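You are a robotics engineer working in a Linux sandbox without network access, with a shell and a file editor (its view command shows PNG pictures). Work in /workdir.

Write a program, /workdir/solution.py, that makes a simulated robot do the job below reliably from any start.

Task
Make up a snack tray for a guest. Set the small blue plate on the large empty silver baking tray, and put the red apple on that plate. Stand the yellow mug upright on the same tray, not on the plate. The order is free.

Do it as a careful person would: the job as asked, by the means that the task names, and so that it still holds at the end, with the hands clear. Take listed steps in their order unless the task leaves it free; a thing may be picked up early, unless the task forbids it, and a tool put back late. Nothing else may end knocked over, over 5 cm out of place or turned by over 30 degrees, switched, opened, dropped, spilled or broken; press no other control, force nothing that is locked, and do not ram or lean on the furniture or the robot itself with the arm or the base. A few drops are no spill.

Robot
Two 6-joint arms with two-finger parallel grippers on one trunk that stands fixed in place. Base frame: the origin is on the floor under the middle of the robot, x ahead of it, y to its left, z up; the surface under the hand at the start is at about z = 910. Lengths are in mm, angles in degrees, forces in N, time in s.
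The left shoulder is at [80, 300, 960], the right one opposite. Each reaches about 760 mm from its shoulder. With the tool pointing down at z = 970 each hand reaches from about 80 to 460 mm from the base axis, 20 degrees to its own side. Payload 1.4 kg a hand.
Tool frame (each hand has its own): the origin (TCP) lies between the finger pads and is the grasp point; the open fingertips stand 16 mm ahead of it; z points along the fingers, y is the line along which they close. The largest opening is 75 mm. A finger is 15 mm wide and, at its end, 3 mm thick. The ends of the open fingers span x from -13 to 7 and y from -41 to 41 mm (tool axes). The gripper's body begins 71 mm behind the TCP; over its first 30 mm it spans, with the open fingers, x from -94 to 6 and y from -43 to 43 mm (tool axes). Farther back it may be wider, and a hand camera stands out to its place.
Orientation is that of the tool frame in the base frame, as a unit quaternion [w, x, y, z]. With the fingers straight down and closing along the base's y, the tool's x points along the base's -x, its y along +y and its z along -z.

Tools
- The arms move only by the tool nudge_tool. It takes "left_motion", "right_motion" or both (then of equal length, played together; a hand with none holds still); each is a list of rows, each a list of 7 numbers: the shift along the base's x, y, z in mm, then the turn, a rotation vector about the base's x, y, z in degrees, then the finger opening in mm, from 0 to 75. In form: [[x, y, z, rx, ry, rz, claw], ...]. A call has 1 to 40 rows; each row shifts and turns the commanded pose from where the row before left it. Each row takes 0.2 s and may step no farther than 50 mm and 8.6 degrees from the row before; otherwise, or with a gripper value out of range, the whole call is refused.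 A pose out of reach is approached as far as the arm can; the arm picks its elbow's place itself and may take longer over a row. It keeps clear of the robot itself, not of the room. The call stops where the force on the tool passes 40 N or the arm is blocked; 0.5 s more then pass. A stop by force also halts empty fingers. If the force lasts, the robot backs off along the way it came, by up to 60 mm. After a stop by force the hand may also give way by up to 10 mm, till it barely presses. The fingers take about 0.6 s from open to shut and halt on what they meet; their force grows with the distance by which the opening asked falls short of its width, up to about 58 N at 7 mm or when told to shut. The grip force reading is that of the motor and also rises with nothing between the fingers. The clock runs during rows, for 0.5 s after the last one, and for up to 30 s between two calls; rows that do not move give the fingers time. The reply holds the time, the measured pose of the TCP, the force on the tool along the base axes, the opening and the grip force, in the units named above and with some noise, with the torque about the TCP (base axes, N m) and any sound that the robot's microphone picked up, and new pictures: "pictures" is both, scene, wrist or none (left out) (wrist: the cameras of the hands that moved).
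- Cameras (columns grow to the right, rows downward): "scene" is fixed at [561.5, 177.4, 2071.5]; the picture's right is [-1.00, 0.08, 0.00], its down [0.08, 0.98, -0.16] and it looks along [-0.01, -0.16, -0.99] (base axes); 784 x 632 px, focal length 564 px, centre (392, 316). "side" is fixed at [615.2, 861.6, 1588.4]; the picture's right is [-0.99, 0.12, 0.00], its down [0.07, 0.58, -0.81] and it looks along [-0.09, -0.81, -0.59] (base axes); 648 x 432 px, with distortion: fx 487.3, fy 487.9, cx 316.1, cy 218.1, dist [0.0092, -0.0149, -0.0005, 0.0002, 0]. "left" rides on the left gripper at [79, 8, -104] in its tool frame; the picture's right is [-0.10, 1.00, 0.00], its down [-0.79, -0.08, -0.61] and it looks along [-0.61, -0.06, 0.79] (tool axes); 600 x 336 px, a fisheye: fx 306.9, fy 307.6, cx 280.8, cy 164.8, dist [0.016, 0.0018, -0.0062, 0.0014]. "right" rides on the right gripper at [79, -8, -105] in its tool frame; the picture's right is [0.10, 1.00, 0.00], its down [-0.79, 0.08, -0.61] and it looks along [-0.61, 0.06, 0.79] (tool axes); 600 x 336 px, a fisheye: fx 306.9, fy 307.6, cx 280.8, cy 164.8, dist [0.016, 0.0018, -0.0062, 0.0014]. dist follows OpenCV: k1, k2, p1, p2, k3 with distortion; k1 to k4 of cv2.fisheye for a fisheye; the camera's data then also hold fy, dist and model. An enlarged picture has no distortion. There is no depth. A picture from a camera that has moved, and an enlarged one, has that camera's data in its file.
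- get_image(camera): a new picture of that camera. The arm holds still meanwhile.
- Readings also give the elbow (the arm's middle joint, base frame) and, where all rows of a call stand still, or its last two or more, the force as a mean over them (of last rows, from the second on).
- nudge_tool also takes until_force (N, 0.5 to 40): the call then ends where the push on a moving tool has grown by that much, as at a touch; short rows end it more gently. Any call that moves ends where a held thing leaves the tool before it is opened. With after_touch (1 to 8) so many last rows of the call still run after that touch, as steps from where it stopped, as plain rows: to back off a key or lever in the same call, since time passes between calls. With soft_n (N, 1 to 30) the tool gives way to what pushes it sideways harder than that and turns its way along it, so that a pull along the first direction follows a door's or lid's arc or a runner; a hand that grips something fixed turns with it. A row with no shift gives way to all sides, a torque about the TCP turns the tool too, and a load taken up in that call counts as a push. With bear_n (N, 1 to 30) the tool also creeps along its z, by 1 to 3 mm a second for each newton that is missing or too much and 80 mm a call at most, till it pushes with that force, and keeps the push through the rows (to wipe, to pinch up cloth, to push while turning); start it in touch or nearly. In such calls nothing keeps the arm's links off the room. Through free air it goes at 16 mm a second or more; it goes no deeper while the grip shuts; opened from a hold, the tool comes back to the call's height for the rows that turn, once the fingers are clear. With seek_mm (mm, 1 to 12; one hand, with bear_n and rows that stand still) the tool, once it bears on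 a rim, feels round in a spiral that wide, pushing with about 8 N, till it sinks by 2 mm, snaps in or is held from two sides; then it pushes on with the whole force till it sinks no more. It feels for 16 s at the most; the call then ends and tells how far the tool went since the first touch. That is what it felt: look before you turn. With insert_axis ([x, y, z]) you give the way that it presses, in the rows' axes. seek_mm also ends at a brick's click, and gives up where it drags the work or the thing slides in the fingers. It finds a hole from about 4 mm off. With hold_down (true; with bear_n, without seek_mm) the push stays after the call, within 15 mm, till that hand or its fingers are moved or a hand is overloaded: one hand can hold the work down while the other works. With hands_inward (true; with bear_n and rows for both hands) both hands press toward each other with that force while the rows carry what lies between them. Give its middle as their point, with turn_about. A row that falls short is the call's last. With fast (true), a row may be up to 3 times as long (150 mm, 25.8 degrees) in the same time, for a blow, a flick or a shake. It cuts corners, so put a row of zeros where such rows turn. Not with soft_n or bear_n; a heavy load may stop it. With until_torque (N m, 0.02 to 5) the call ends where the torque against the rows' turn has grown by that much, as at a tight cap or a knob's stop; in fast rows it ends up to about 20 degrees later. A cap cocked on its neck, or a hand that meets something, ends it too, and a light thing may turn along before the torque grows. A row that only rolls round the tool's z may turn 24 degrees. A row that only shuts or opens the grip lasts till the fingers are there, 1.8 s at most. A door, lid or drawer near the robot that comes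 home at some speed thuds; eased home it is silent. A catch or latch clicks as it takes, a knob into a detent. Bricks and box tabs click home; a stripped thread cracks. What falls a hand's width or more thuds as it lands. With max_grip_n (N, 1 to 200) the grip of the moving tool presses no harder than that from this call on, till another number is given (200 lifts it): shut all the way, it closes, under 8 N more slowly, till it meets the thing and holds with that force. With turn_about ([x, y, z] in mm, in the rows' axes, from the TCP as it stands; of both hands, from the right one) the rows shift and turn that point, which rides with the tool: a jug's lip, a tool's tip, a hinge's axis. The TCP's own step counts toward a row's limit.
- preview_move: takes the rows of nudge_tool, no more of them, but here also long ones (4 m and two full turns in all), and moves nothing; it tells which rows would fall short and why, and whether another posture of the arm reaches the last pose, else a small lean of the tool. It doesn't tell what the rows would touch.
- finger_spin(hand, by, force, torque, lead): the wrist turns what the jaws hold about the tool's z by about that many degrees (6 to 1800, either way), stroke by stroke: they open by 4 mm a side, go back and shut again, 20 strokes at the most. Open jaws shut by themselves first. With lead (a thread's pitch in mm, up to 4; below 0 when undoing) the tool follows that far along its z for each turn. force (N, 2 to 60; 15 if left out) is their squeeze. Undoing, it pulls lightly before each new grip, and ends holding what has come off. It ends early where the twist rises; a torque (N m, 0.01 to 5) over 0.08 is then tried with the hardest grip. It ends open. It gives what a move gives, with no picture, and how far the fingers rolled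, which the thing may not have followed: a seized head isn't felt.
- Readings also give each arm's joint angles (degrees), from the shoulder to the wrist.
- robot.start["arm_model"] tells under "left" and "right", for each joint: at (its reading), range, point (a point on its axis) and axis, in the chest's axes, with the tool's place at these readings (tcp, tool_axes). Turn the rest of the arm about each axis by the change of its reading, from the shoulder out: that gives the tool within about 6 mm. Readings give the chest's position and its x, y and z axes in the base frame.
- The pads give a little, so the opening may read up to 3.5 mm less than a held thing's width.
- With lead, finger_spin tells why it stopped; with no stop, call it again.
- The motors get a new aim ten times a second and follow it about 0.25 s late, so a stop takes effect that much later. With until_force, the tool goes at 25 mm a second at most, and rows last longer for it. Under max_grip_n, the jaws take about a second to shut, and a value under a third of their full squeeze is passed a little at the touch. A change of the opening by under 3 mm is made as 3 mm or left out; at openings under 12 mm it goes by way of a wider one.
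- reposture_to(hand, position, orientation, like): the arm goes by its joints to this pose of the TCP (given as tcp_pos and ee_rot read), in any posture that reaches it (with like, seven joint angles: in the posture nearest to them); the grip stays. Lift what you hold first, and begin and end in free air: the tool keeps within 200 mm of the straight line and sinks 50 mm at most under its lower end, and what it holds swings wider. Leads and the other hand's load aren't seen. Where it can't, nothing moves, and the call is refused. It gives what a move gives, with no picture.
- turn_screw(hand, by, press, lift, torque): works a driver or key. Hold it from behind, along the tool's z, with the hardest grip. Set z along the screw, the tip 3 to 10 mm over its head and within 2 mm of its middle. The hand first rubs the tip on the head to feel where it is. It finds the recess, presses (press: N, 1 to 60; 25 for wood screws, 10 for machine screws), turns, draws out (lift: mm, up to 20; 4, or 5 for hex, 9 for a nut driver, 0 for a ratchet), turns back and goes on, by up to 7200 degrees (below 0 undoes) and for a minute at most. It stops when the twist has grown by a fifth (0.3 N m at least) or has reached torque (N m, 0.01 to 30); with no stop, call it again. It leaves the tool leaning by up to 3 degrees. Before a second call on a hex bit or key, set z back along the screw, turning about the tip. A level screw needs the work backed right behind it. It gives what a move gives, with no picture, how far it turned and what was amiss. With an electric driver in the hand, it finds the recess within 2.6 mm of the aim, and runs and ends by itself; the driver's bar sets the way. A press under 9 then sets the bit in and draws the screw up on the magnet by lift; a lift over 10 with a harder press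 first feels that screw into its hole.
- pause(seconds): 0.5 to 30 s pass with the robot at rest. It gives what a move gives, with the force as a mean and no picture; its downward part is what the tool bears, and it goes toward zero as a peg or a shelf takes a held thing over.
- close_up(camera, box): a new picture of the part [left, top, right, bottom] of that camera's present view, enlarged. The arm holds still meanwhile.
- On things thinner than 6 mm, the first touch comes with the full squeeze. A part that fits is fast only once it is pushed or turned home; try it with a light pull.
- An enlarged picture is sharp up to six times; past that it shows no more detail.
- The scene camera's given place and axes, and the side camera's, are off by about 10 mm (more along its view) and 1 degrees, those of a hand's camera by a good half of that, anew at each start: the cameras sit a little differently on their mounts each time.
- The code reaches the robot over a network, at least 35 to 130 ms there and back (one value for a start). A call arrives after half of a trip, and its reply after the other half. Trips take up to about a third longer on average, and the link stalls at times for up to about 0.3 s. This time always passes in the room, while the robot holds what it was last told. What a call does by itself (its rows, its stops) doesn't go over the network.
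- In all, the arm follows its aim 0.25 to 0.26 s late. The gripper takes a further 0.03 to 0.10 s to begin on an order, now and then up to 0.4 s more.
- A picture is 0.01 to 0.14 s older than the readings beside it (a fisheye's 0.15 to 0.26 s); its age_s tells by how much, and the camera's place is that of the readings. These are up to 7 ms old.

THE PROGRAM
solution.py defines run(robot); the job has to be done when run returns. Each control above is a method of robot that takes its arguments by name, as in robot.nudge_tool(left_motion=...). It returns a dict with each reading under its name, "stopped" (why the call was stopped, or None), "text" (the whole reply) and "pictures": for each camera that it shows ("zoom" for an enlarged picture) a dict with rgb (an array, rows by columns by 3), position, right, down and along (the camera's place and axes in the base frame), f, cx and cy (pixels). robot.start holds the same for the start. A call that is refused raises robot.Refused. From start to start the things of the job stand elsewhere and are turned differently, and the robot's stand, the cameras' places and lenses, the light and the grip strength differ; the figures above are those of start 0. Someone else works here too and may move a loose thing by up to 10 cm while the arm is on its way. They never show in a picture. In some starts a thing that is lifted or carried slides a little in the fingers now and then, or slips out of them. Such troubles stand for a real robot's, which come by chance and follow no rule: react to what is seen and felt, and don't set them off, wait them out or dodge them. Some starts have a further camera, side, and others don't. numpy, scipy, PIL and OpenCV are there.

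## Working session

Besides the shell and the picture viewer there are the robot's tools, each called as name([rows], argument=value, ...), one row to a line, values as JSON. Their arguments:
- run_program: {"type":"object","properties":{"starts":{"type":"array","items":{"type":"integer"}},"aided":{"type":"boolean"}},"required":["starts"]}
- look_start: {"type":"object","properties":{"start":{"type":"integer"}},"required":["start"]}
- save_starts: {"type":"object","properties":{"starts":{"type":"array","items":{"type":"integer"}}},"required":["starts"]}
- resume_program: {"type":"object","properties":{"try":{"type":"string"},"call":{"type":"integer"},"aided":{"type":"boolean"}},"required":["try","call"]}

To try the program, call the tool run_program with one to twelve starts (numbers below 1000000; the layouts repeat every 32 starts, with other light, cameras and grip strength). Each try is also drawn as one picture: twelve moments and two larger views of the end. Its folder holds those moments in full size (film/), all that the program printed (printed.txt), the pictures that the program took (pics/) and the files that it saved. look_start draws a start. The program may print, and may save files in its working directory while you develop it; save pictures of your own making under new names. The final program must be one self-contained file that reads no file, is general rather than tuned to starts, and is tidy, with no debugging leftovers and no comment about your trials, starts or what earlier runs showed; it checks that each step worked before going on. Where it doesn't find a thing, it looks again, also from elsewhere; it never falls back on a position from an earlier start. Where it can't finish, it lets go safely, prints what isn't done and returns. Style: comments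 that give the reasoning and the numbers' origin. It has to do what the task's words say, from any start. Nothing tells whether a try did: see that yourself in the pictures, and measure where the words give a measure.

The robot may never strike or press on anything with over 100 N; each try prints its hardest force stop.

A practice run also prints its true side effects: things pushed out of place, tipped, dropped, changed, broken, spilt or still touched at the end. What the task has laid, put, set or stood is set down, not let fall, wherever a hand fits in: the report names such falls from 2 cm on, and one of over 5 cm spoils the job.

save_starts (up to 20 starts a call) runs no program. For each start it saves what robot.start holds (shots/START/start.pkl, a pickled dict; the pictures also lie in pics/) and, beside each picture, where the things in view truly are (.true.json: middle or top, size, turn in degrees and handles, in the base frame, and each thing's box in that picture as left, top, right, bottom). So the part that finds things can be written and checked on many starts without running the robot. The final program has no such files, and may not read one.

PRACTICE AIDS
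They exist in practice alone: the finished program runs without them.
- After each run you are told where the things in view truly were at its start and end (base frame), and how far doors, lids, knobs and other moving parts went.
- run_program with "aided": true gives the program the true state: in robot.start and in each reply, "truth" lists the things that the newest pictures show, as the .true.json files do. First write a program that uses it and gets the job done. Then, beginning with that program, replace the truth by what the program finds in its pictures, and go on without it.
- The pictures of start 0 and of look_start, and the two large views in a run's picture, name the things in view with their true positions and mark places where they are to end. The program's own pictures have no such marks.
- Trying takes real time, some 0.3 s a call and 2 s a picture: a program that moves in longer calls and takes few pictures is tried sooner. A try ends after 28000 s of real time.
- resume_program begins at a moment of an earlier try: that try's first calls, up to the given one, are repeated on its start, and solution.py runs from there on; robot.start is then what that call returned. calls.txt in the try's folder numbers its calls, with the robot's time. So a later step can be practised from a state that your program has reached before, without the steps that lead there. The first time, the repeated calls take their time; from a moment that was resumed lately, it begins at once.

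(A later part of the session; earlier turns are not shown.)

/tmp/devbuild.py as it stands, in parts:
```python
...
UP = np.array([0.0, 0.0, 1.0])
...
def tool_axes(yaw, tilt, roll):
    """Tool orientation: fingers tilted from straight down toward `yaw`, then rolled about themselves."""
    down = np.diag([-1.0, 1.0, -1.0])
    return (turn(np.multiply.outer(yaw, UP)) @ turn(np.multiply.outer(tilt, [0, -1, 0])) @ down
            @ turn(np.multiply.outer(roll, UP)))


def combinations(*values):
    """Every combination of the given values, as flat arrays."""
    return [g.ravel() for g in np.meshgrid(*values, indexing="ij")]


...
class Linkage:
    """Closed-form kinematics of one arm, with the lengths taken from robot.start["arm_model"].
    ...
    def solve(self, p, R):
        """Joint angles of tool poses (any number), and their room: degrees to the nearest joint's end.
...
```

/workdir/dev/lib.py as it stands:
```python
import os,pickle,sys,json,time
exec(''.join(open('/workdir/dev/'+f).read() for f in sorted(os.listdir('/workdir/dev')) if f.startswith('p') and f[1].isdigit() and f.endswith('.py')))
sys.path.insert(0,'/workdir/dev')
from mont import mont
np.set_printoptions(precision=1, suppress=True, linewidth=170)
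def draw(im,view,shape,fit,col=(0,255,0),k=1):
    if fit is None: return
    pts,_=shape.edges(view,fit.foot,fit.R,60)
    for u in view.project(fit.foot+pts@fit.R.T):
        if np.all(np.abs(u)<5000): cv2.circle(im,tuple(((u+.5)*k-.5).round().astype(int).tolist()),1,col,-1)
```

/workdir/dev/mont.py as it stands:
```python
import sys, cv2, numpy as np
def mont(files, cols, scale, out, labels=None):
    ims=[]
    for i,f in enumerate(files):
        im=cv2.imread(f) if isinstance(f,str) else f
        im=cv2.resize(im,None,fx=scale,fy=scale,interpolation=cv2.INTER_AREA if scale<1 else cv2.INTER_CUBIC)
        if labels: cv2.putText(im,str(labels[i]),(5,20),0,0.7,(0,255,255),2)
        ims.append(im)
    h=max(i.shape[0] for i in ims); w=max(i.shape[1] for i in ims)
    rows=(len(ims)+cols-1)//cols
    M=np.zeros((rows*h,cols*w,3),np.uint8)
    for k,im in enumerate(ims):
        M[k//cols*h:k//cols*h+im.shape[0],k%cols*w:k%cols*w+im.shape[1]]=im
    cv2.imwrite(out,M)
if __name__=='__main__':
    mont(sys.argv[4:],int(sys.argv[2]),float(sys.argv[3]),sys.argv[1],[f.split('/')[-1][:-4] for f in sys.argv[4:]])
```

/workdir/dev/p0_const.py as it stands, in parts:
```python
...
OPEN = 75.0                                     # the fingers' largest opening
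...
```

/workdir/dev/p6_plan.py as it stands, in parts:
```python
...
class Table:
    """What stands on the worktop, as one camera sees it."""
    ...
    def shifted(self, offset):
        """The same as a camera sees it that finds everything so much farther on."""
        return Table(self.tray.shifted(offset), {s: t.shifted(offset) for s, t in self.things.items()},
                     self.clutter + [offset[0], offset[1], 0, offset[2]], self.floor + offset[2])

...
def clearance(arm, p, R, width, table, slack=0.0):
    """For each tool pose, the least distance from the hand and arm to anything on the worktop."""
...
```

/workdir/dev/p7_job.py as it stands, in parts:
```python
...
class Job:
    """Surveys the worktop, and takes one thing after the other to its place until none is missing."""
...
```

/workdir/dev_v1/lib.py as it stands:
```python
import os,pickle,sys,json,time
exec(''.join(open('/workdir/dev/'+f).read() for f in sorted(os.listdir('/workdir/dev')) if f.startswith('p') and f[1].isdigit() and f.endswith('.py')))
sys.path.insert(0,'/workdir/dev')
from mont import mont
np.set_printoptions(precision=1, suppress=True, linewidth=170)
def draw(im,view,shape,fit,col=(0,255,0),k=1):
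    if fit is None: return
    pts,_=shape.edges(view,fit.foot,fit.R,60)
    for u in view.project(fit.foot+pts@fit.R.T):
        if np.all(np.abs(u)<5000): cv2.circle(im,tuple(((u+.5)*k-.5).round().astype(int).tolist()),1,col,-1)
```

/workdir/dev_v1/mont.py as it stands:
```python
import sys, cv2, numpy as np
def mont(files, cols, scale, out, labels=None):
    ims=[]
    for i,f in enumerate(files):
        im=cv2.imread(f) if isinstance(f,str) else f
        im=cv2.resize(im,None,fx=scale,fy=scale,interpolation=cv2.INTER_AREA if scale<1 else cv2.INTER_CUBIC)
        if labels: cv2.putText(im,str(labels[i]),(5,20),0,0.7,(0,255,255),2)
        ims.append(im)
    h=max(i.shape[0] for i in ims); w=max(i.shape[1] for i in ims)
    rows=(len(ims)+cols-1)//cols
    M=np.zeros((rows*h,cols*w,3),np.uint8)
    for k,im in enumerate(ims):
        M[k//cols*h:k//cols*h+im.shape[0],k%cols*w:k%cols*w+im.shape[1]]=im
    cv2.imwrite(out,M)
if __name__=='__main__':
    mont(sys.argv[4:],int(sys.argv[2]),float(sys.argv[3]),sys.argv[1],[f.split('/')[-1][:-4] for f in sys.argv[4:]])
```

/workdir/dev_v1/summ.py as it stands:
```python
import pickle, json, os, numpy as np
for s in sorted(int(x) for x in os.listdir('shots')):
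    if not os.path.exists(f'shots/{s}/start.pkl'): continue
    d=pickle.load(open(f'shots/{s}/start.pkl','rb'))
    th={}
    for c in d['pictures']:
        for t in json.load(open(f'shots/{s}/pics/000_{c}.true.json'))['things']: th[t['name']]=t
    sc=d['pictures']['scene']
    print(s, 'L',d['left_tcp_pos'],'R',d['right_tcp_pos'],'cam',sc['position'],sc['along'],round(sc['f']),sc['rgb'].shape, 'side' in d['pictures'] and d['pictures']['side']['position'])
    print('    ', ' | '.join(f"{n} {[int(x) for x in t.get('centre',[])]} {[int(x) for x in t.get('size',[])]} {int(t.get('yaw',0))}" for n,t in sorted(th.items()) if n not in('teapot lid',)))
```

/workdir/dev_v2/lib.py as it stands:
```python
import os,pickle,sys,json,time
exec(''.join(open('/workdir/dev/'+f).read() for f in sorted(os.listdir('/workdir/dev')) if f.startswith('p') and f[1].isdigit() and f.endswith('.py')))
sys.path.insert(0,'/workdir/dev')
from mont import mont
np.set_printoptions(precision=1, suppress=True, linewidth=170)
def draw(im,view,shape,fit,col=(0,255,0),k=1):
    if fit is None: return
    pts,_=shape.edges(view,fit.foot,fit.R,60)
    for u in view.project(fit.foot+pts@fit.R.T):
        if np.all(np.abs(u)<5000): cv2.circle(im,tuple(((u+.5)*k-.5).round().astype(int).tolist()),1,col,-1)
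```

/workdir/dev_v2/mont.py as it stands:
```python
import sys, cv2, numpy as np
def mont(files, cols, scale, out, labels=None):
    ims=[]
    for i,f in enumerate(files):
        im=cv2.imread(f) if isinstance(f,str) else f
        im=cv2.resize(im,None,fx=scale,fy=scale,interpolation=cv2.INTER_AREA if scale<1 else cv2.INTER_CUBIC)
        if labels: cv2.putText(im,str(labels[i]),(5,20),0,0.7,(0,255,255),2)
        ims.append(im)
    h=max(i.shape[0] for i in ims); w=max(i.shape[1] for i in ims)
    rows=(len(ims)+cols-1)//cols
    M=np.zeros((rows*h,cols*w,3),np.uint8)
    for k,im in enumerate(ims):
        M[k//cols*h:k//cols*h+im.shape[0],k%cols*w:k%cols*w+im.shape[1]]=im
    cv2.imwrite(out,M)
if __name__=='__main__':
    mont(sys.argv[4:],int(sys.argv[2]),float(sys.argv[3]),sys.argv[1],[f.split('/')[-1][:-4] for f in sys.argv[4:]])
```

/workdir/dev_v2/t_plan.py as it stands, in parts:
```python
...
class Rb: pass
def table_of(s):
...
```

```bash
cd /workdir; ls runs | tail -20; cat runs/027_start304/log.txt | tail -80
```

```text
022_start255
022_start265
022_start270
022_start272
022_start280
023_start245
024_start245
024_start277
024_start292
024_start294
024_start296
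024_start309
024_start341
024_start373
025_start299
026_start298
026_start299
027_start302
027_start304
027_start314
302    move 23 to [ 737.4  140.8 1015.8] tilt 69.0 err [-0.8  2.4 -9.2] zmax 1139.0
304  v40 locate apple [816.7 104.5 933.7] d [-3.8 -0.8  4.2] up [-0.  0.] m0.84 v1.00 tool [ 3.7 -3.8 99.2] w75.0 T[819. 107. 940.] tilt51 yaw-82
304    offset [21.4 20.9 23.7] 
304 PLAN left apple mug_first False cost 82.98 83.72 tilt 70.0 yaw -24 y [0.5 0.6 0.6]
307  v41 locate apple [817.1 103.7 931.9] d [ 0.4 -0.8 -1.8] up [-0.  0.] m0.83 v1.00 tool [ 1.5 -0.8 99.3] w75.0 T[819. 107. 940.] tilt51 yaw-82
311  v42 locate apple [821.3 106.2 930.3] d [ 4.2  2.6 -1.6] up [-0. -0.] m0.73 v1.00 tool [ 8.4  0.9 63.7] w75.0 T[819. 107. 940.] tilt51 yaw-82
313    settle [792.2 117.4 975. ] err [-23.6   5.4  -0.7] [-0.2  0.2  0.1] sag [-0.1  1.3 -1.   0.5  0.1  0.1]
314  v43 locate apple [820.2 104.  928.7] d [-1.1 -2.2 -1.6] up [-0. -0.] m0.77 v1.00 tool [ 0.2  5.5 57. ] w75.0 T[819. 107. 940.] tilt51 yaw-82
314    offset [24.9 20.5 18.7] 
316    settle [791.1 115.2 973.4] err [-21.4   4.2  -5.3] [0.1 0.1 0.3] sag [-0.   0.9 -1.8  1.  -0.2  0. ]
318    settle [809.9 106.6 965.9] err [-36.9   7.6  10.9] [-0.5 -1.3 -0.4] sag [ 0.1  2.2 -1.8  1.7  0.2  0. ]
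322    grip 0.0 0.0 33.2 [771.  113.9 957.6]
322 TROUBLE the apple was missed
323    grip 75.0 74.5 0.0 [773.  115.5 961.5]
330    move 23 to [ 222.6  394.  1064.3] tilt 34.0 err [-1.2  0.6  7.6] zmax 1123.0
330 v44 SURVEY tray [ 574.6 -144.3  910. ] 3 m0.98 | plate [ 597.3 -124.   914. ] m0.93 | mug [422. 289. 910.] m0.83 h135 | apple [797.6  82.5 910. ] m1.00 clutter 126
330 PLAN left apple mug_first False cost 94.0 94.75 tilt 70.0 yaw -24 y [0.5 0.6 0.6]
330 PLAN right apple mug_first False cost 334.64 335.22 tilt 70.0 yaw 38 y [-0.6  0.5 -0.6]
340    move 23 to [ 739.5  138.7 1015. ] tilt 69.0 err [ 0.7  2.8 -9.2] zmax 1139.0
342  v45 locate apple [818.5 103.  933.3] d [-4.   0.   4.7] up [-0. -0.] m0.78 v1.00 tool [ 0.6 -2.2 96. ] w74.6 T[821. 106. 940.] tilt51 yaw-82
342    offset [20.9 20.5 23.3] 
342 PLAN left apple mug_first False cost 87.59 88.33 tilt 70.0 yaw -25 y [0.5 0.6 0.6]
346  v46 locate apple [818.5 103.3 931.8] d [-0.   0.3 -1.5] up [-0. -0.] m0.77 v1.00 tool [ 6.8 -2.4 98.9] w74.6 T[821. 106. 940.] tilt51 yaw-82
349    settle [767.1 124.6 985.5] err [ 1.  -0.2 -5.4] [-0.2  0.5  0.2] sag [-0.1 -0.4  2.  -0.9  0.   0.2]
350  v47 locate apple [822.7 102.9 930.7] d [ 4.3 -0.4 -1.1] up [-0. -0.] m0.80 v1.00 tool [ 0.6  3.7 61.9] w74.6 T[821. 106. 940.] tilt51 yaw-82
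352    settle [793.6 114.1 975.5] err [-26.    6.5   6.8] [ 0.  -0.5  0. ] sag [-0.   1.  -0.6  0.1  0.1 -0.1]
353  v48 locate apple [822.7 104.  929.7] d [-0.1  1.1 -1. ] up [-0. -0.] m0.69 v1.00 tool [ 7.4  3.6 61.6] w74.6 T[821. 106. 940.] tilt51 yaw-82
353    offset [25.1 21.5 19.7] 
356    settle [793.5 115.2 974.5] err [-22.5   6.7   7.4] [-0.2 -0.7 -0. ] sag [-0.1  1.4 -1.2  0.4  0.1 -0.1]
357    TEXT ['stopped in row 2 (left hand): the arm was blocked (hand on something outside); the commanded pose is now the measured one']
357 TROUBLE the left arm stopped: stopped in row 2 (left hand): the arm was blocked (hand on something outside); the commanded pose is now the measured one
358    grip 75.0 74.6 0.1 [772.4 119.6 963.7]
365    move 23 to [ 222.6  394.  1064.3] tilt 34.0 err [-0.4 -1.2 -6.5] zmax 1119.0
365 v49 SURVEY tray [ 574.6 -144.2  910. ] 3 m0.98 | plate [ 597.4 -123.9  914. ] m0.94 | mug [422.2 289.2 910. ] m0.83 h135 | apple [797.6  82.5 910. ] m1.00 clutter 125
365 PLAN left mug mug_first False cost 0.63 1.34 tilt 42.0 yaw -28 y [0.5 0.9 0. ]
372    move 12 to [ 437.6  359.1 1103.5] tilt 41.0 err [ 0.3  2.1 -1.9] zmax 1116.0
375  v50 locate mug [458.7 313.8 918.2] d [ 11.4   3.2 -11.5] up [-3.7 -0.2] m0.91 v0.61 tool [ 62.5 -33.7 128.9] w39.6 T[445.5 312.1 956. ] tilt0 yaw134
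375    offset [36.5 24.7  8.2] 
375 PLAN left mug mug_first False cost 0.63 1.4 tilt 42.0 yaw -28 y [0.5 0.9 0. ]
381  v51 locate mug [460.9 314.2 917.8] d [ 2.2  0.4 -0.4] up [-5.   0.3] m0.82 v0.78 tool [ 50.5 -35.  102.6] w39.6 T[445.5 312.1 956. ] tilt0 yaw134
384  v52 locate mug [457.6 312.9 918.3] d [-3.3 -1.3  0.5] up [-4.8 -0.4] m0.74 v0.78 tool [ 34.3 -38.9  64.1] w39.6 T[445.5 312.1 956. ] tilt0 yaw134
384    offset [35.3 23.7  8.3] 
390    grip 0.0 8.7 59.3 [ 466.6  344.7 1000.1]
395  v53 locate mug [461.3 311.7 941.8] d [3.7 0.4 0.4] up [-4.3 -0.5] m0.77 v0.61 tool [ 19.4 -36.5  29.8] w8.6 T[452.2 309.9 978. ] tilt0 yaw142
398    move 10 to [ 477.6  220.4 1030.6] tilt 45.0 err [-1.4 -1.   2.3] zmax 1031.0
398  v54 locate mug [467.9 183.4 952.7] d [-0.3 -0.1  0.2] up [-2.9  0.5] m0.80 v0.62 tool [ 19.6 -36.7  29.5] w8.6 T[462.2 187.9 989. ] tilt0 yaw142
401    move 10 to [ 487.4   94.1 1030.4] tilt 44.0 err [-2.3 -0.9 -2.3] zmax 1030.0
402  v55 locate mug [476.   57.4 948. ] d [1.  0.1 0. ] up [-1.8  0.1] m0.81 v0.60 tool [ 19.1 -36.4  29.9] w8.6 T[472.2  64.9 985. ] tilt1 yaw142
402    bearings [22.8 12.2  8.3]
406    move 8 to [ 485.7   25.3 1046.2] tilt 43.0 err [ 0.1 -0.1  0.2] zmax 1046.0
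407  v56 locate mug [475.5 -10.1 967.2] d [-0.   0.3  0.1] up [-1.1 -0.2] m0.87 v0.60 tool [ 19.2 -36.4  29.7] w8.6 T[ 473.2   -2.1 1004. ] tilt2 yaw142
407    bearings [20.2 12.   8.3]
411    move 7 to [ 484.   -42.8 1045.9] tilt 42.0 err [-0.2  0.8 -1.1] zmax 1046.0
412  v57 locate mug [473.4 -79.8 965.3] d [ 1.  -1.4 -0. ] up [-0.7  0.1] m0.89 v0.62 tool [ 18.3 -37.3  30.6] w8.6 T[ 472.2  -70.1 1001. ] tilt2 yaw142
412    bearings [19.6 10.6  8.3]
416    settle [ 482.8  -42.8 1023.8] err [-0.7  0.2  6.1] [-0.6 -0.2 -0.4] sag [-0.3 -0.3 -3.  -0.7  0.7 -0.5]
417    grip 22.6 22.6 0.1 [ 486.   -45.9 1038.7]
421    grip 0.0 0.0 45.7 [ 464.9  -36.7 1109.7]
421 TROUBLE dropped
422    grip 40.0 40.0 0.0 [ 464.3  -35.7 1111.9]
429    move 21 to [ 222.6  394.  1064.3] tilt 34.0 err [0.1 2.3 7.2] zmax 1198.0
429 v58 SURVEY tray [ 574.5 -144.2  910. ] 3 m0.98 | plate [ 597.8 -124.   914. ] m0.96 | mug [444.6 -92.8 914. ] m0.66 h140 | apple [797.6  82.5 910. ] m1.00 clutter 127
429 PLAN right mug mug_first False cost 0.04 0.04 tilt 26.0 yaw 29 y [-0.5  0.9  0. ]
434    move 14 to [ 473.4 -115.3 1072.1] tilt 25.0 err [-1.4 -0.6 -3.2] zmax 1119.0
436  v59 locate mug [461.2 -76.1 907.2] d [-14.3  -5.4  14.5] up [3.7 0.5] m0.84 v0.85 tool [ 38.   37.  111.4] w40.4 T[468.2 -70.1 960. ] tilt0 yaw142
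436    offset [16.7 16.7 -6.8] 
436 PLAN right mug mug_first False cost 0.04 0.04 tilt 26.0 yaw 29 y [-0.5  0.9  0. ]
439  v60 locate mug [460.6 -77.2 907.7] d [-0.6 -1.1  0.5] up [4.4 0.5] m0.83 v0.87 tool [ 29.5  37.6 111.3] w40.4 T[468.2 -70.1 960. ] tilt0 yaw142
442  v61 locate mug [464.5 -76.8 907.8] d [3.8 0.4 0.1] up [3.4 0.5] m0.71 v0.86 tool [17.2 37.6 77.8] w40.4 T[468.2 -70.1 960. ] tilt0 yaw142
442    offset [19.9 16.  -6.2] 
448    grip 0.0 7.2 58.7 [ 482.6 -112.   989.6]
452  v62 locate mug NONE T[467.9 -74.1 984. ] tilt1 yaw146
454    move 9 to [ 491.  -220.9 1015.6] tilt 25.0 err [-3.2 -1.8 -2.8] zmax 1016.0
455  v63 locate mug NONE T[ 482.  -183.4  984. ] tilt2 yaw132
455    bearings [25.7 22.6 -6.2]
459   LOWER to [ 497.2 -214.2  987.6] tilt 26.0 yaw 16
464      down [1004.7, 997.6, 989.8, 989.1, 989.0]
465    grip 40.0 40.2 0.2 [ 498.  -214.5  990.1]
470    move 12 to [ 222.6 -393.8 1064.4] tilt 34.0 err [-0.3 -1.   3.6] zmax 1101.0
470 v64 SURVEY tray [ 574.4 -144.3  910. ] 3 m0.98 | plate [ 598.7 -123.3  914. ] m0.82 | mug [ 469.8 -197.8  914. ] m0.92 h130 | apple [797.6  82.5 910. ] m1.00 clutter 124
```

```bash
cd /workdir; grep -n "" runs/027_start304/log.txt | sed -n 50,110p | cut -c1-220; python3 - <<'E'
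exec(open('dev/lib.py').read())
import pickle
s=pickle.load(open('shots/16/start.pkl','rb'))
L=Linkage(s['arm_model']['left'],np.array(s['chest position']))
print(L.foot,L.shoulder_out,L.upper,L.fore,L.drop,L.tcp_from_wrist,L.straight,L.low,L.high)
for s_ in range(32):
    th={t['name']:t for t in json.load(open(f'shots/{s_}/pics/000_scene.true.json'))['things']}
    c=np.array(th['eating apple']['centre']); print(s_, c, round(float(np.hypot(c[0]-80,c[1]-300))), end=' | ')
E
```

```text
50:114 PLAN left apple mug_first False cost 1.69 1.86 tilt 61.0 yaw -16 y [0.4 0.9 0.3]
51:123    move 19 to [ 627.1  138.2 1010.5] tilt 61.0 err [-0.7 -2.7 -0.5] zmax 1103.0
52:123 v17 CHANGED tray [ 574.6 -144.3  910. ] 3 m0.99 | plate [ 597.3 -124.   914. ] m0.92 | mug [422.1 289.2 910. ] m0.84 h135 | apple [760.3 106.5 910. ] m1.00
53:126  v18 locate apple [798.2 117.2 930.1] d [37.9 10.7 20.1] up [0. 0.] m0.97 v1.00 tool [-27.9  40.5 173.1] w75.0 T[791. 127. 940.] tilt0 yaw-58
54:126    offset [37.9 10.7 20.1] 
55:126 PLAN left apple mug_first False cost 33.87 35.08 tilt 70.0 yaw -24 y [0.5 0.6 0.6]
56:130  v19 locate apple [790.3 128.3 931.1] d [-8.  11.1  1. ] up [ 0. -0.] m0.92 v1.00 tool [12.   3.4 86.3] w75.0 T[791. 127. 940.] tilt0 yaw-58
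57:133  v20 locate apple [788.2 129.2 931.5] d [-2.1  0.9  0.4] up [ 0. -0.] m0.86 v1.00 tool [ 4.  -1.1 57.2] w75.0 T[791. 127. 940.] tilt0 yaw-58
58:136  v21 locate apple [787.  133.4 932.2] d [-1.1  4.2  0.8] up [ 0. -0.] m0.74 v1.00 tool [ 4.2  4.1 29.7] w75.0 T[791. 127. 940.] tilt0 yaw-58
59:136    offset [26.7 27.  22.2] 
60:140    settle [776.7 135.9 969.5] err [-1.4  0.1  5.9] [-0.1 -0.8  0.1] sag [ 0.   0.8 -1.1  0.9  0.   0. ]
61:142    grip 0.0 58.1 26.9 [775.3 135.9 971.5]
62:147    TEXT ['stopped in row 2 (left hand): the held thing left the tool; the commanded pose is now the measured one']
63:147 TROUBLE the left arm stopped: stopped in row 2 (left hand): the held thing left the tool; the commanded pose is now the measured one
64:148    grip 75.0 75.0 0.0 [ 769.5  137.7 1021. ]
65:154    move 20 to [ 222.6  394.  1064.3] tilt 33.0 err [ 0.4 -0.   6.7] zmax 1108.0
66:154 v22 SURVEY tray [ 574.6 -144.3  910. ] 3 m0.98 | plate [ 597.3 -124.   914. ] m0.93 | mug [422. 289. 910.] m0.81 h135 | apple [788.2  89.2 910. ] m1.00 clutter 129
67:154 PLAN left apple mug_first False cost 71.04 71.78 tilt 70.0 yaw -24 y [0.5 0.6 0.6]
68:154 PLAN right apple mug_first False cost 312.67 313.25 tilt 70.0 yaw 38 y [-0.6  0.5 -0.6]
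69:164    move 22 to [ 731.4  150.7 1018.6] tilt 69.0 err [-0.2  9.1 -9.7] zmax 1129.0
70:167  v23 locate apple [810.8 108.6 932.9] d [-4.2 -7.5  0.7] up [-0. -0.] m0.80 v1.00 tool [ -1.6 -16.7 103.8] w75.0 T[812. 113. 940.] tilt51 yaw-78
71:167    offset [22.5 19.4 22.9] 
72:167 PLAN left apple mug_first False cost 66.42 67.17 tilt 70.0 yaw -24 y [0.5 0.6 0.6]
73:170  v24 locate apple [810.6 109.1 931.5] d [-0.2  0.5 -1.4] up [-0. -0.] m0.80 v1.00 tool [ 4.5 -0.1 97.1] w75.0 T[812. 113. 940.] tilt51 yaw-78
74:174  v25 locate apple [810.5 111.4 929.9] d [-0.1  2.3 -1.6] up [-0. -0.] m0.84 v1.00 tool [ 7.5 -1.  59.6] w75.0 T[812. 113. 940.] tilt51 yaw-78
75:175    settle [781.3 122.5 974.6] err [-11.6   2.9   0.5] [-0.1 -0.  -0.2] sag [-0.1  1.6 -1.3  1.   0.2  0.2]
76:176  v26 locate apple [809.4 113.1 930.5] d [-1.1  1.8  0.6] up [-0. -0.] m0.60 v1.00 tool [ 1.8  5.3 42. ] w75.0 T[812. 113. 940.] tilt51 yaw-78
77:176    offset [21.2 23.9 20.5] 
78:179    settle [780.2 124.2 975.2] err [-9.1  1.8  6. ] [-0.2 -0.7 -0.1] sag [-0.1  1.   0.3 -0.1 -0.   0.2]
79:181    settle [799.  115.7 967.7] err [-27.5   5.7  -5.9] [0.3 0.3 0.3] sag [-0.   0.7 -0.4  1.  -0.3  0. ]
80:185    grip 0.0 0.0 31.4 [770.1 122.4 954.5]
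81:185 TROUBLE the apple was missed
82:186    grip 75.0 74.9 0.0 [770.6 121.5 961. ]
83:193    move 23 to [ 222.6  394.  1064.3] tilt 34.0 err [ 0.1 -0.7  9. ] zmax 1119.0
84:193 v27 SURVEY tray [ 574.6 -144.3  910. ] 3 m0.99 | plate [ 597.3 -124.   914. ] m0.92 | mug [421.9 289.  910. ] m0.83 h135 | apple [792.   84.7 910. ] m1.00 clutter 127
85:193 PLAN left apple mug_first False cost 70.31 71.04 tilt 70.0 yaw -24 y [0.5 0.6 0.6]
86:193 PLAN right apple mug_first False cost 317.5 318.09 tilt 70.0 yaw 38 y [-0.6  0.5 -0.6]
87:203    move 22 to [ 730.   144.  1016.8] tilt 69.0 err [  1.1   9.  -15.3] zmax 1132.0
88:206  v28 locate apple [811.9 105.3 933.7] d [-1.3 -3.3  3.3] up [-0.  0.] m0.81 v1.00 tool [ -4.6  -8.3 100.9] w75.0 T[815. 108. 940.] tilt51 yaw-76
89:206    offset [19.9 20.6 23.7] 
90:206 PLAN left apple mug_first False cost 71.12 71.85 tilt 70.0 yaw -25 y [0.5 0.6 0.6]
91:209  v29 locate apple [813.3 105.2 933.9] d [ 1.4 -0.1  0.2] up [-0. -0.] m0.84 v1.00 tool [  6.2  -0.8 100.6] w75.0 T[815. 108. 940.] tilt51 yaw-76
92:212    settle [761.9 126.6 987.6] err [-0.3 -0.7 -5.7] [0.2 0.8 0.1] sag [ 0.   0.4  0.5 -0.3 -0.2  0.1]
93:213  v30 locate apple [814.6 105.8 931. ] d [ 1.4  0.6 -2.9] up [-0. -0.] m0.78 v1.00 tool [ 2.   3.  60.3] w75.0 T[815. 108. 940.] tilt51 yaw-76
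94:215    settle [785.5 117.  975.8] err [-17.7   3.9 -23. ] [0.5 2.4 0. ] sag [ 0.1  0.2 -0.7  0.  -0.1  0.2]
95:216  v31 locate apple [815.9 105.5 931.7] d [ 1.3 -0.3  0.7] up [-0. -0.] m0.75 v0.98 tool [-9.3 15.7 45.1] w74.9 T[815. 108. 940.] tilt51 yaw-76
96:216    offset [23.9 20.8 21.7] 
97:219    settle [786.8 116.7 976.4] err [-17.4   3.3  -5.4] [0.1 0.3 0.1] sag [ 0.1  0.7 -0.7  0.8 -0.4  0.2]
98:220    settle [805.6 108.1 968.9] err [-35.9   9.2   2.1] [0.1 0.  0.1] sag [ 0.   1.4 -0.6  1.  -0.3  0.3]
99:224    grip 0.0 0.0 35.9 [769.3 116.8 953.9]
100:224 TROUBLE the apple was missed
101:226    grip 75.0 74.5 0.0 [770.9 118.2 961.7]
102:233    move 23 to [ 222.6  394.  1064.3] tilt 33.0 err [-2.3 -0.5  5.2] zmax 1121.0
103:233 v32 SURVEY tray [ 574.6 -144.3  910. ] 3 m0.98 | plate [ 597.3 -123.9  914. ] m0.93 | mug [421.9 289.  910. ] m0.81 h135 | apple [795.3  83.6 910. ] m1.00 clutter 128
104:233 PLAN left apple mug_first False cost 86.61 87.36 tilt 70.0 yaw -24 y [0.5 0.6 0.6]
105:233 PLAN right apple mug_first False cost 328.07 328.65 tilt 70.0 yaw 38 y [-0.6  0.5 -0.6]
106:243    move 23 to [ 736.2  140.  1018. ] tilt 70.0 err [ 0.3  4.1 -5.8] zmax 1134.0
107:245  v33 locate apple [857.7  55.4 923.9] d [ 38.4 -49.   -7.8] up [-0.  0.] m0.69 v1.00 tool [-16.8 -22.4 157.9] w74.5 T[819. 107. 940.] tilt51 yaw-82
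108:245    offset [23.9 20.8 21.7] DISAGREES
109:245 TROUBLE the apple is not seen where it was
110:247    grip 75.0 74.5 0.1 [ 736.1  143.7 1009.8]
[ 60.1 300.  960.2] 19.964969321288716 263.99481055505623 252.2671203308113 74.03050748886503 [ 44.    0.  166.3] 13.767860442807873 [-140.   -88.    19.8  -88.   -88.  -118. ] [140. 118. 175.  88.  88. 118.]
0 [569. 369. 940.] 494 | 1 [651. 392. 940.] 578 | 2 [713. 282. 940.] 633 | 3 [642. 465. 940.] 586 | 4 [668. 354. 940.] 590 | 5 [637. 393. 940.] 565 | 6 [688. 198. 940.] 616 | 7 [642. 406. 940.] 572 | 8 [679. 328. 940.] 600 | 9 [783. 256. 940.] 704 | 10 [616. 427. 940.] 551 | 11 [671. 269. 940.] 592 | 12 [617. 411. 940.] 548 | 13 [622. 392. 940.] 550 | 14 [627. 387. 940.] 554 | 15 [580. 226. 940.] 505 | 16 [731. 139. 940.] 671 | 17 [674. 268. 940.] 595 | 18 [667. 324. 940.] 587 | 19 [560. 246. 940.] 483 | 20 [581. 346. 940.] 503 | 21 [716. 348. 940.] 638 | 22 [633. 221. 940.] 559 | 23 [613. 400. 940.] 542 | 24 [738. 310. 940.] 658 | 25 [660. 340. 940.] 581 | 26 [694. 374. 940.] 618 | 27 [646. 277. 940.] 566 | 28 [619. 273. 940.] 540 | 29 [612. 216. 940.] 539 | 30 [634. 269. 940.] 555 | 31 [646. 348. 940.] 568 | 
```

```bash
cd /workdir; cat > dev/t_reach.py <<'E'
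exec(open('dev/t_plan.py').read().split("def one")[0])
rb=Rb(); rb.start=pickle.load(open('shots/16/start.pkl','rb')); job=Job(rb); arm=job.arms[0]
table=table_of(16); table=Table(table.tray.shifted(np.array([0,-300,0])),{})
for D in (700,710,720,730,740,750):
    foot=np.array([80+D,300,910.])
    for mingap in (3,7):
        yaw,tilt,roll,short,h=combinations(np.arange(-20,21,10.),np.arange(55,90,2.),np.arange(-60,61,5.),np.arange(-3,20,2.),np.arange(31,44,3.))
        R=tool_axes(yaw,tilt,roll)
        p=foot+h[:,None]*UP+np.interp(short,[-3,12],[6,-3])[:,None]*R[...,0]-short[:,None]*R[...,2]
        room=arm.linkage.solve(p,R)[1]; ok=np.flatnonzero(room>0.5)
        if not len(ok): print(D,'none'); continue
        g=clearance(arm,p[ok],R[ok],OPEN,table); ok2=ok[g>mingap]; g=g[g>mingap]
        for hh in (31,34,37,40,43):
            m=h[ok2]==hh
            if m.any():
                k=np.flatnonzero(m)[np.argmin(short[ok2][m]-0.01*g[m])]; i=ok2[k]
                print(D,'gap>',mingap,'h',hh,'short',short[i],'tilt',tilt[i],'roll',roll[i],'yaw',yaw[i],'gap',g[k].round(1),'room',room[i].round(1))
E
OMP_NUM_THREADS=1 python3 dev/t_reach.py
```

```text
700 gap> 3 h 31 short 7.0 tilt 63.0 roll 30.0 yaw -10.0 gap 4.5 room 1.4
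700 gap> 3 h 34 short 5.0 tilt 63.0 roll 30.0 yaw -10.0 gap 5.6 room 0.6
700 gap> 3 h 37 short 3.0 tilt 63.0 roll 35.0 yaw -10.0 gap 4.5 room 0.6
700 gap> 3 h 40 short -1.0 tilt 65.0 roll 35.0 yaw -10.0 gap 3.9 room 2.4
700 gap> 3 h 43 short -3.0 tilt 65.0 roll 35.0 yaw -10.0 gap 5.2 room 1.5
700 gap> 7 h 31 short 11.0 tilt 63.0 roll 30.0 yaw -10.0 gap 8.1 room 2.3
700 gap> 7 h 34 short 7.0 tilt 63.0 roll 30.0 yaw -10.0 gap 7.5 room 1.0
700 gap> 7 h 37 short 7.0 tilt 63.0 roll 30.0 yaw -10.0 gap 10.5 room 0.6
700 gap> 7 h 40 short 3.0 tilt 65.0 roll 35.0 yaw -20.0 gap 7.4 room 1.5
700 gap> 7 h 43 short 1.0 tilt 65.0 roll 35.0 yaw -20.0 gap 8.6 room 0.6
710 gap> 3 h 31 short 9.0 tilt 65.0 roll 35.0 yaw -10.0 gap 3.6 room 1.2
710 gap> 3 h 34 short 7.0 tilt 67.0 roll 35.0 yaw -20.0 gap 4.3 room 1.5
710 gap> 3 h 37 short 3.0 tilt 67.0 roll 35.0 yaw -10.0 gap 4.0 room 2.0
710 gap> 3 h 40 short -1.0 tilt 67.0 roll 35.0 yaw -10.0 gap 3.6 room 0.5
710 gap> 3 h 43 short -3.0 tilt 69.0 roll 40.0 yaw -20.0 gap 3.4 room 1.3
710 gap> 7 h 31 short 15.0 tilt 65.0 roll 30.0 yaw -10.0 gap 7.6 room 2.2
710 gap> 7 h 34 short 11.0 tilt 65.0 roll 35.0 yaw -10.0 gap 8.3 room 1.4
710 gap> 7 h 37 short 7.0 tilt 67.0 roll 35.0 yaw -20.0 gap 7.3 room 1.2
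710 gap> 7 h 40 short 5.0 tilt 67.0 roll 35.0 yaw -10.0 gap 8.6 room 2.2
710 gap> 7 h 43 short 1.0 tilt 67.0 roll 35.0 yaw -10.0 gap 8.3 room 0.7
720 gap> 3 h 31 short 13.0 tilt 67.0 roll 35.0 yaw -10.0 gap 5.9 room 0.7
720 gap> 3 h 34 short 9.0 tilt 69.0 roll 40.0 yaw -20.0 gap 3.8 room 1.4
720 gap> 3 h 37 short 5.0 tilt 69.0 roll 40.0 yaw -10.0 gap 3.7 room 1.5
720 gap> 3 h 40 short 3.0 tilt 69.0 roll 40.0 yaw -10.0 gap 5.1 room 0.5
720 gap> 3 h 43 short -1.0 tilt 73.0 roll 45.0 yaw -20.0 gap 3.3 room 3.1
720 gap> 7 h 31 short 17.0 tilt 67.0 roll 35.0 yaw -10.0 gap 7.5 room 2.3
720 gap> 7 h 34 short 15.0 tilt 67.0 roll 35.0 yaw -10.0 gap 9.7 room 1.2
720 gap> 7 h 37 short 11.0 tilt 69.0 roll 40.0 yaw -20.0 gap 8.4 room 1.8
720 gap> 7 h 40 short 7.0 tilt 69.0 roll 40.0 yaw -10.0 gap 8.2 room 1.8
720 gap> 7 h 43 short 5.0 tilt 69.0 roll 40.0 yaw -10.0 gap 9.7 room 0.8
730 gap> 3 h 31 short 15.0 tilt 69.0 roll 40.0 yaw -10.0 gap 4.3 room 0.7
730 gap> 3 h 34 short 13.0 tilt 69.0 roll 45.0 yaw -10.0 gap 4.2 room 0.6
730 gap> 3 h 37 short 9.0 tilt 71.0 roll 40.0 yaw -10.0 gap 4.4 room 0.7
730 gap> 3 h 40 short 3.0 tilt 73.0 roll 45.0 yaw -10.0 gap 3.1 room 1.6
730 gap> 3 h 43 short 1.0 tilt 73.0 roll 45.0 yaw -10.0 gap 4.7 room 0.6
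730 gap> 7 h 34 short 17.0 tilt 69.0 roll 40.0 yaw -10.0 gap 8.0 room 1.2
730 gap> 7 h 37 short 13.0 tilt 71.0 roll 40.0 yaw -10.0 gap 7.0 room 2.1
730 gap> 7 h 40 short 9.0 tilt 71.0 roll 45.0 yaw -10.0 gap 7.4 room 1.3
730 gap> 7 h 43 short 5.0 tilt 73.0 roll 45.0 yaw -20.0 gap 7.5 room 0.6
740 gap> 3 h 34 short 13.0 tilt 73.0 roll 45.0 yaw -10.0 gap 3.7 room 1.0
740 gap> 3 h 37 short 11.0 tilt 73.0 roll 50.0 yaw -10.0 gap 3.6 room 0.9
740 gap> 3 h 40 short 7.0 tilt 75.0 roll 50.0 yaw -10.0 gap 3.9 room 1.3
740 gap> 3 h 43 short 3.0 tilt 77.0 roll 50.0 yaw -10.0 gap 3.3 room 1.5
740 gap> 7 h 37 short 15.0 tilt 73.0 roll 45.0 yaw -10.0 gap 7.2 room 1.7
740 gap> 7 h 40 short 13.0 tilt 73.0 roll 45.0 yaw -10.0 gap 9.7 room 0.5
740 gap> 7 h 43 short 9.0 tilt 75.0 roll 50.0 yaw -20.0 gap 8.1 room 0.7
750 gap> 3 h 37 short 15.0 tilt 77.0 roll 50.0 yaw -20.0 gap 3.3 room 1.0
750 gap> 3 h 40 short 13.0 tilt 77.0 roll 50.0 yaw -10.0 gap 5.9 room 1.1
750 gap> 3 h 43 short 9.0 tilt 79.0 roll 50.0 yaw -10.0 gap 3.4 room 1.1
750 gap> 7 h 40 short 17.0 tilt 75.0 roll 50.0 yaw -10.0 gap 8.3 room 0.7
750 gap> 7 h 43 short 13.0 tilt 77.0 roll 50.0 yaw -10.0 gap 8.9 room 0.9
```

```bash
cd /workdir; ls runs/027_start304 | head -100 | tr '\n' ' '; grep -n "" runs/027_start304/calls.txt | sed -n 95,125p | cut -c1-200
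```

```text
calls.txt film film.png log.pkl log.txt pics printed.txt solution.py v00_scene.jpg v01_plate.jpg v02_plate.jpg v03_plate.jpg v04_plate.jpg v05_plate.jpg v06_plate.jpg v07_plate.jpg v08_plate.jpg v09_scene.jpg v10_plate.jpg v11_plate.jpg v12_plate.jpg v13_plate.jpg v14_plate.jpg v15_plate.jpg v16_scene.jpg v17_refresh.jpg v18_apple.jpg v19_apple.jpg v20_apple.jpg v21_apple.jpg v22_scene.jpg v23_apple.jpg v24_apple.jpg v25_apple.jpg v26_apple.jpg v27_scene.jpg v28_apple.jpg v29_apple.jpg v30_apple.jpg v31_apple.jpg v32_scene.jpg v33_apple.jpg v34_scene.jpg v35_apple.jpg v36_apple.jpg v37_apple.jpg v38_apple.jpg v39_scene.jpg v40_apple.jpg v41_apple.jpg v42_apple.jpg v43_apple.jpg v44_scene.jpg v45_apple.jpg v46_apple.jpg v47_apple.jpg v48_apple.jpg v49_scene.jpg v50_mug.jpg v51_mug.jpg v52_mug.jpg v53_mug.jpg v54_mug.jpg v55_mug.jpg v56_mug.jpg v57_mug.jpg v58_scene.jpg v59_mug.jpg v60_mug.jpg v61_mug.jpg v62_mug.jpg v63_mug.jpg v64_scene.jpg 95:95 137.0 s nudge_tool
96:96 137.8 s nudge_tool
97:97 139.2 s nudge_tool
98:98 140.1 s nudge_tool
99:99 141.9 s nudge_tool
100:100 142.7 s nudge_tool
101:101 144.4 s nudge_tool
102:102 146.6 s nudge_tool
103:103 148.0 s nudge_tool
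104:104 149.8 s nudge_tool
105:105 154.5 s nudge_tool
106:106 154.6 s get_image
107:107 164.5 s nudge_tool
108:108 164.6 s get_image
109:109 167.1 s nudge_tool
110:110 169.4 s nudge_tool
111:111 170.2 s nudge_tool
112:112 171.5 s nudge_tool
113:113 172.4 s nudge_tool
114:114 173.3 s nudge_tool
115:115 174.1 s nudge_tool
116:116 175.2 s nudge_tool
117:117 176.0 s nudge_tool
118:118 176.9 s nudge_tool
119:119 177.8 s nudge_tool
120:120 178.8 s nudge_tool
121:121 179.8 s nudge_tool
122:122 180.6 s nudge_tool
123:123 184.6 s nudge_tool
124:124 186.1 s nudge_tool
125:125 187.9 s nudge_tool
```

```bash
cd /workdir; grep -l "left the tool\|slipped" runs/*/log.txt runs/*/printed.txt 2>/dev/null; echo; grep -H "apple.*tilt[3-9][0-9]\|apple.*tilt1[0-9][0-9]" runs/*/log.txt | cut -d: -f1 | uniq -c; cat dev/summ.py; cat dev/x_again.py
```

```text
runs/007_start2/log.txt
runs/015_start127/log.txt
runs/016_start137/log.txt
runs/026_start298/log.txt
runs/027_start304/log.txt
runs/007_start2/printed.txt
runs/015_start127/printed.txt
runs/016_start137/printed.txt
runs/022_start243/printed.txt
runs/022_start280/printed.txt
runs/026_start298/printed.txt
runs/027_start304/printed.txt

      6 runs/016_start137/log.txt
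      4 runs/016_start148/log.txt
      4 runs/016_start152/log.txt
      7 runs/027_start302/log.txt
     21 runs/027_start304/log.txt
import sys,glob,re,pickle,numpy as np
for d in sorted(glob.glob(f'/workdir/runs/{sys.argv[1]}_start*'),key=lambda d:int(d.split('start')[-1])):
    L=open(d+'/log.txt').read().split('\n'); print('==',d.split('/')[-1],'t',L[-2].split()[0],'order',''.join(dict.fromkeys(l.split()[3][0] for l in L if ' PLAN ' in l)),'widths',[l.split()[3] for l in L if 'grip 0.0' in l],'surveys',sum('SURVEY' in l for l in L))
    for l in L:
        if any(w in l for w in ('TROUBLE','TEXT','CHANGED','DISAGREES','NONE','SIDE')): print('   ',l[:200])
    try: LOG=pickle.load(open(d+'/log.pkl','rb'))
    except Exception: continue
    last=None
    for e in LOG:
        if e['opening']==0 and e['res'] is not None:
            t=e['R'].T@(e['res'][0]-e['p']); up=e['R'].T@e['res'][1][:,2]
            if last is not None and last[0]==e['shape'] and (np.linalg.norm(t-last[1])>7 or np.linalg.norm(up-last[2])>.09): print('    slide',e['shape'],'v',e['n'],(e['R']@(t-last[1])).round(),round(57*np.linalg.norm(up-last[2])))
            last=(e['shape'],t,up)
        elif e['opening']>0: last=None

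# ---- re-pick the plate with the apple on it ----
_missing=Job.missing; LEFT=[2]
def missing(job):
    m=_missing(job)
    if not m and LEFT[0]: LEFT[0]-=1; log('FORCE PLATE'); return [PLATE]
    return m
Job.missing=missing
```

```bash
cd /workdir; for s in 137 148 152; do echo == $s; grep -n "apple\|TROUBLE\|grip" runs/016_start$s/log.txt | grep -v SURVEY | cut -c1-190 | head -32; done
```

```text
== 137
15:37    grip 0.0 4.0 51.1 [ 444.7 -374.3  941.6]
21:48    grip 18.0 18.0 0.3 [ 469.4 -143.8  977.5]
23:50 TROUBLE the right arm stopped: stopped in row 2 (right hand): the held thing left the tool; the commanded pose is now the measured one
24:51    grip 20.0 20.0 0.1 [ 471.2 -143.3  981. ]
36:77    grip 0.0 3.5 51.1 [ 482.1 -152.8  942.7]
48:104    grip 20.0 20.5 0.0 [498.  128.4 931.7]
51:112 PLAN left apple mug_first False cost 2.42 2.67 tilt 64.0 yaw -13 y [0.4 0.8 0.4]
53:124  v17 locate apple [785.1 253.8 936.9] d [ 12.3 -11.   26.9] up [-0. -0.] m0.88 v1.00 tool [-20.8  -3.3 105.6] w75.0 T[783. 256. 940.] tilt0 yaw80
55:124 PLAN left apple mug_first False cost 3.77 4.5 tilt 70.0 yaw -14 y [0.4 0.7 0.6]
57:129  v18 locate apple [779.7 257.4 940.5] d [-5.3  3.7  3.6] up [ 0. -0.] m0.83 v1.00 tool [ 6.8 -1.4 91.6] w75.0 T[783. 256. 940.] tilt0 yaw80
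58:132  v19 locate apple [778.2 253.5 937.4] d [-1.6 -3.9 -3.1] up [ 0. -0.] m0.83 v1.00 tool [ 4.2 -5.4 60.8] w75.0 T[783. 256. 940.] tilt0 yaw80
60:135  v20 locate apple [775.7 253.9 938.1] d [-2.5  0.4  0.7] up [ 0. -0.] m0.70 v0.98 tool [ 0.2  2.4 30.6] w75.0 T[783. 256. 940.] tilt0 yaw80
63:141    grip 0.0 61.8 28.5 [764.9 254.4 975.5]
65:146 DROP planned apple -57
67:149    grip 75 74.8 0.0 [ 711.7  234.8 1028.1]
68:152    grip 0.0 0.0 35.5 [ 712.3  234.9 1032.4]
69:152 DROPPED apple [ 712.3  234.9 1032.4] 0.0
70:152 TROUBLE dropped
71:154    grip 75.0 75.0 0.1 [ 712.4  235.  1032.5]
74:160 PLAN left apple mug_first False cost 3.59 4.33 tilt 70.0 yaw -11 y [0.4 0.7 0.6]
75:160 PLAN right apple mug_first False cost 722.45 723.04 tilt 70.0 yaw 49 y [-0.7  0.3 -0.6]
77:174  v22 locate apple [818.3 278.4 925.3] d [ 36.7 -13.5 -12.9] up [-0. -0.] m0.73 v0.77 tool [ 13.7 -22.3 146.3] w75.0 T[789. 297. 940.] tilt180 yaw-130
79:174 PLAN left apple mug_first False cost 31.6 32.33 tilt 70.0 yaw -12 y [0.4 0.7 0.6]
80:178  v23 locate apple [785.8 293.7 929.4] d [-32.5  15.3   4.1] up [-0. -0.] m0.69 v1.00 tool [13.6 -0.6 63.3] w75.0 T[789. 297. 940.] tilt180 yaw-130
81:178 TROUBLE the apple has moved
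82:179    grip 75.0 75.0 0.0 [729.4 296.6 990.7]
85:186 PLAN left apple mug_first False cost 31.6 32.33 tilt 70.0 yaw -12 y [0.4 0.7 0.6]
86:186 PLAN right apple mug_first False cost 722.57 723.16 tilt 70.0 yaw 49 y [-0.7  0.3 -0.6]
88:200  v25 locate apple [827.7 285.5 927.4] d [9.4 7.1 2.2] up [ 0. -0.] m0.81 v1.00 tool [  4.3  17.  102.2] w75.0 T[789. 297. 940.] tilt180 yaw-130
90:200 PLAN left apple mug_first False cost 48.74 49.48 tilt 70.0 yaw -11 y [0.4 0.7 0.6]
91:205  v26 locate apple [822.8 288.9 925.2] d [-4.9  3.4 -2.3] up [ 0. -0.] m0.81 v1.00 tool [ 9.2 -3.9 93.3] w75.0 T[789. 297. 940.] tilt180 yaw-130
92:208  v27 locate apple [826.5 283.5 926.4] d [ 3.7 -5.4  1.3] up [ 0. -0.] m0.77 v1.00 tool [-1.1 -3.8 63.7] w75.0 T[793. 299. 940.] tilt180 yaw-125
== 148
15:32    grip 0.0 3.4 53.0 [ 434.8 -247.   960.8]
23:48    grip 17.4 17.4 0.1 [ 529.    -6.3 1002.2]
24:49    grip 0.0 0.0 36.6 [ 530.    -5.7 1004.3]
26:49 TROUBLE dropped
27:50    grip 20.0 20.0 0.2 [ 531.6   -5.4 1007.1]
40:81    grip 0.0 4.4 52.9 [541.4  21.6 938.5]
47:101    grip 20.0 20.4 0.0 [580.7 111.9 935.2]
50:108 PLAN left apple mug_first False cost 0.44 0.44 tilt 52.0 yaw 5 y [-0.1  1.   0. ]
52:119  v16 locate apple [587.7 340.6 911.8] d [ 8.1 -5.1 -9.1] up [0. 0.] m1.00 v0.88 tool [ 14.9  -7.  116. ] w74.6 T[581. 346. 940.] tilt0 yaw120
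54:119 PLAN left apple mug_first False cost 0.44 0.44 tilt 52.0 yaw 4 y [-0.1  1.   0. ]
55:123  v17 locate apple [585.3 341.7 913.2] d [-2.4  1.1  1.5] up [0. 0.] m0.97 v1.00 tool [ 1.2  0.3 87.2] w74.6 T[581. 346. 940.] tilt0 yaw120
56:126  v18 locate apple [585.1 345.6 912.9] d [-0.2  3.9 -0.3] up [0. 0.] m0.94 v1.00 tool [ 0.4  3.2 53.3] w74.6 T[581. 346. 940.] tilt0 yaw120
57:128  v19 locate apple [581.9 348.4 914.2] d [-3.2  2.7  1.2] up [0. 0.] m0.88 v0.91 tool [ 1.9  3.7 25. ] w74.6 T[581. 346. 940.] tilt0 yaw120
59:133    grip 0.0 62.8 30.2 [579.2 347.  949.2]
60:136 DROP planned apple -16
62:140    grip 75 74.8 0.1 [614.9 241.3 990.7]
63:143    grip 0.0 0.0 41.0 [617.2 241.1 994.9]
64:143 DROPPED apple [617.2 241.1 994.9] 0.0
65:143 TROUBLE dropped
66:144    grip 75.0 75.0 0.0 [617.2 241.1 994.9]
69:150 PLAN left apple mug_first False cost 0.62 0.62 tilt 52.0 yaw -53 y [0.8 0.6 0. ]
71:160  v21 locate apple [616.1 259.7 923.9] d [ 0.7 -8.2  9.8] up [ 0. -0.] m0.84 v1.00 tool [ -5.1  -7.5 103. ] w75.0 T[614. 262. 940.] tilt51 yaw121
73:160 PLAN left apple mug_first False cost 0.61 0.61 tilt 52.0 yaw -54 y [0.8 0.6 0. ]
74:163  v22 locate apple [615.7 260.7 923.1] d [-0.4  1.  -0.8] up [ 0. -0.] m0.81 v1.00 tool [ 1.4  2.  88.9] w75.0 T[614. 262. 940.] tilt51 yaw121
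75:166  v23 locate apple [614.4 263.5 920.4] d [-1.3  2.8 -2.7] up [ 0. -0.] m0.73 v1.00 tool [ 3.7  1.4 52.7] w75.0 T[614. 262. 940.] tilt51 yaw121
76:170  v24 locate apple [615.1 264.7 919.4] d [ 0.6  1.3 -1. ] up [ 0. -0.] m0.78 v1.00 tool [ 0.5  1.3 28. ] w75.0 T[614. 262. 940.] tilt51 yaw121
79:173    grip 0.0 64.6 30.2 [611.5 268.3 947.2]
86:191    grip 75.0 74.6 0.0 [654.8 118.3 953.8]
97:215    grip 0.0 5.0 53.3 [421.1 506.9 990.3]
103:229    grip 18.0 17.8 0.0 [ 486.3  264.8 1045.3]
104:230    grip 0.0 0.0 40.6 [ 486.5  264.4 1045.8]
106:230 TROUBLE dropped
== 152
16:36    grip 0.0 5.1 55.5 [ 416.  -277.7  948.4]
24:51    grip 19.1 19.2 0.1 [533.3  10.  987.4]
25:52    grip 0.0 0.0 40.9 [535.4  11.6 992.8]
27:52 TROUBLE dropped
28:54    grip 20.0 20.1 0.1 [536.1  11.4 993.8]
41:82    grip 0.0 5.4 55.9 [561.9  52.2 930.2]
47:100    grip 20.0 20.4 0.0 [589.8  78.8 931.7]
50:108 PLAN left apple mug_first False cost 1.69 1.69 tilt 61.0 yaw 1 y [0.1 0.9 0.3]
52:120  v16 locate apple [744.9 306.2 901.2] d [ 1.3 -5.5 -2.4] up [0. 0.] m1.00 v0.69 tool [ 19.4 -16.2 106.2] w74.7 T[738. 310. 940.] tilt0 yaw-118
54:120 PLAN left apple mug_first False cost 1.69 1.69 tilt 61.0 yaw 1 y [0.2 0.9 0.3]
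55:124  v17 locate apple [744.6 308.1 903.2] d [-0.3  1.9  2. ] up [0. 0.] m0.92 v1.00 tool [-0.2  1.7 94.7] w74.7 T[738. 310. 940.] tilt0 yaw-118
56:128  v18 locate apple [743.4 311.  904.4] d [-1.2  2.9  1.3] up [0. 0.] m0.91 v1.00 tool [ 2.2  2.7 56.5] w74.7 T[738. 310. 940.] tilt0 yaw-118
57:131  v19 locate apple [743.6 310.2 905.3] d [ 0.2 -0.8  0.8] up [0. 0.] m0.89 v1.00 tool [ 3.7 -1.4 33.5] w74.7 T[738. 310. 940.] tilt0 yaw-118
59:136    grip 0.0 62.7 26.3 [736.5 308.4 946.6]
60:139 DROP planned apple -10
62:142    grip 75 74.7 0.0 [710.8 224.1 992.1]
63:146    grip 0.0 0.0 11.6 [710.3 223.9 997.4]
64:146 DROPPED apple [710.3 223.9 997.4] 0.0
65:146 TROUBLE dropped
66:148    grip 75.0 74.7 0.1 [710.4 223.7 998.7]
69:154 PLAN left apple mug_first False cost 0.44 0.44 tilt 52.0 yaw -1 y [0. 1. 0.]
71:165  v21 locate apple [704.5 288.9 903.2] d [ 1.2 -4.  -2.1] up [ 0. -0.] m0.86 v0.86 tool [ 11.   -5.7 101.5] w74.7 T[697. 291. 942.] tilt125 yaw165
73:165 PLAN left apple mug_first False cost 0.44 0.44 tilt 52.0 yaw -1 y [0. 1. 0.]
74:169  v22 locate apple [704.9 289.7 903.9] d [0.4 0.8 0.7] up [-0. -0.] m0.78 v1.00 tool [-1.  -1.8 90.7] w74.7 T[697. 291. 942.] tilt125 yaw165
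75:172  v23 locate apple [701.5 291.1 906.3] d [-3.4  1.3  2.4] up [-0.  0.] m0.80 v1.00 tool [ 0.6  0.8 49.4] w74.7 T[697. 291. 942.] tilt125 yaw165
76:174  v24 locate apple [701.4 292.  907.3] d [-0.   0.9  1. ] up [-0.  0.] m0.75 v1.00 tool [-1.5  0.9 28.4] w74.7 T[697. 291. 942.] tilt125 yaw165
78:178    grip 0.0 65.4 26.0 [696.9 292.2 941.1]
85:198    grip 75.0 75.0 0.1 [652.4  60.9 947.7]
96:222    grip 0.0 6.9 55.8 [406.9 352.2 987. ]
100:229    grip 20.3 20.4 0.0 [ 440.4  294.1 1036.7]
101:230    grip 0.0 0.0 38.7 [ 444.   294.  1042.6]
103:230 TROUBLE dropped
```

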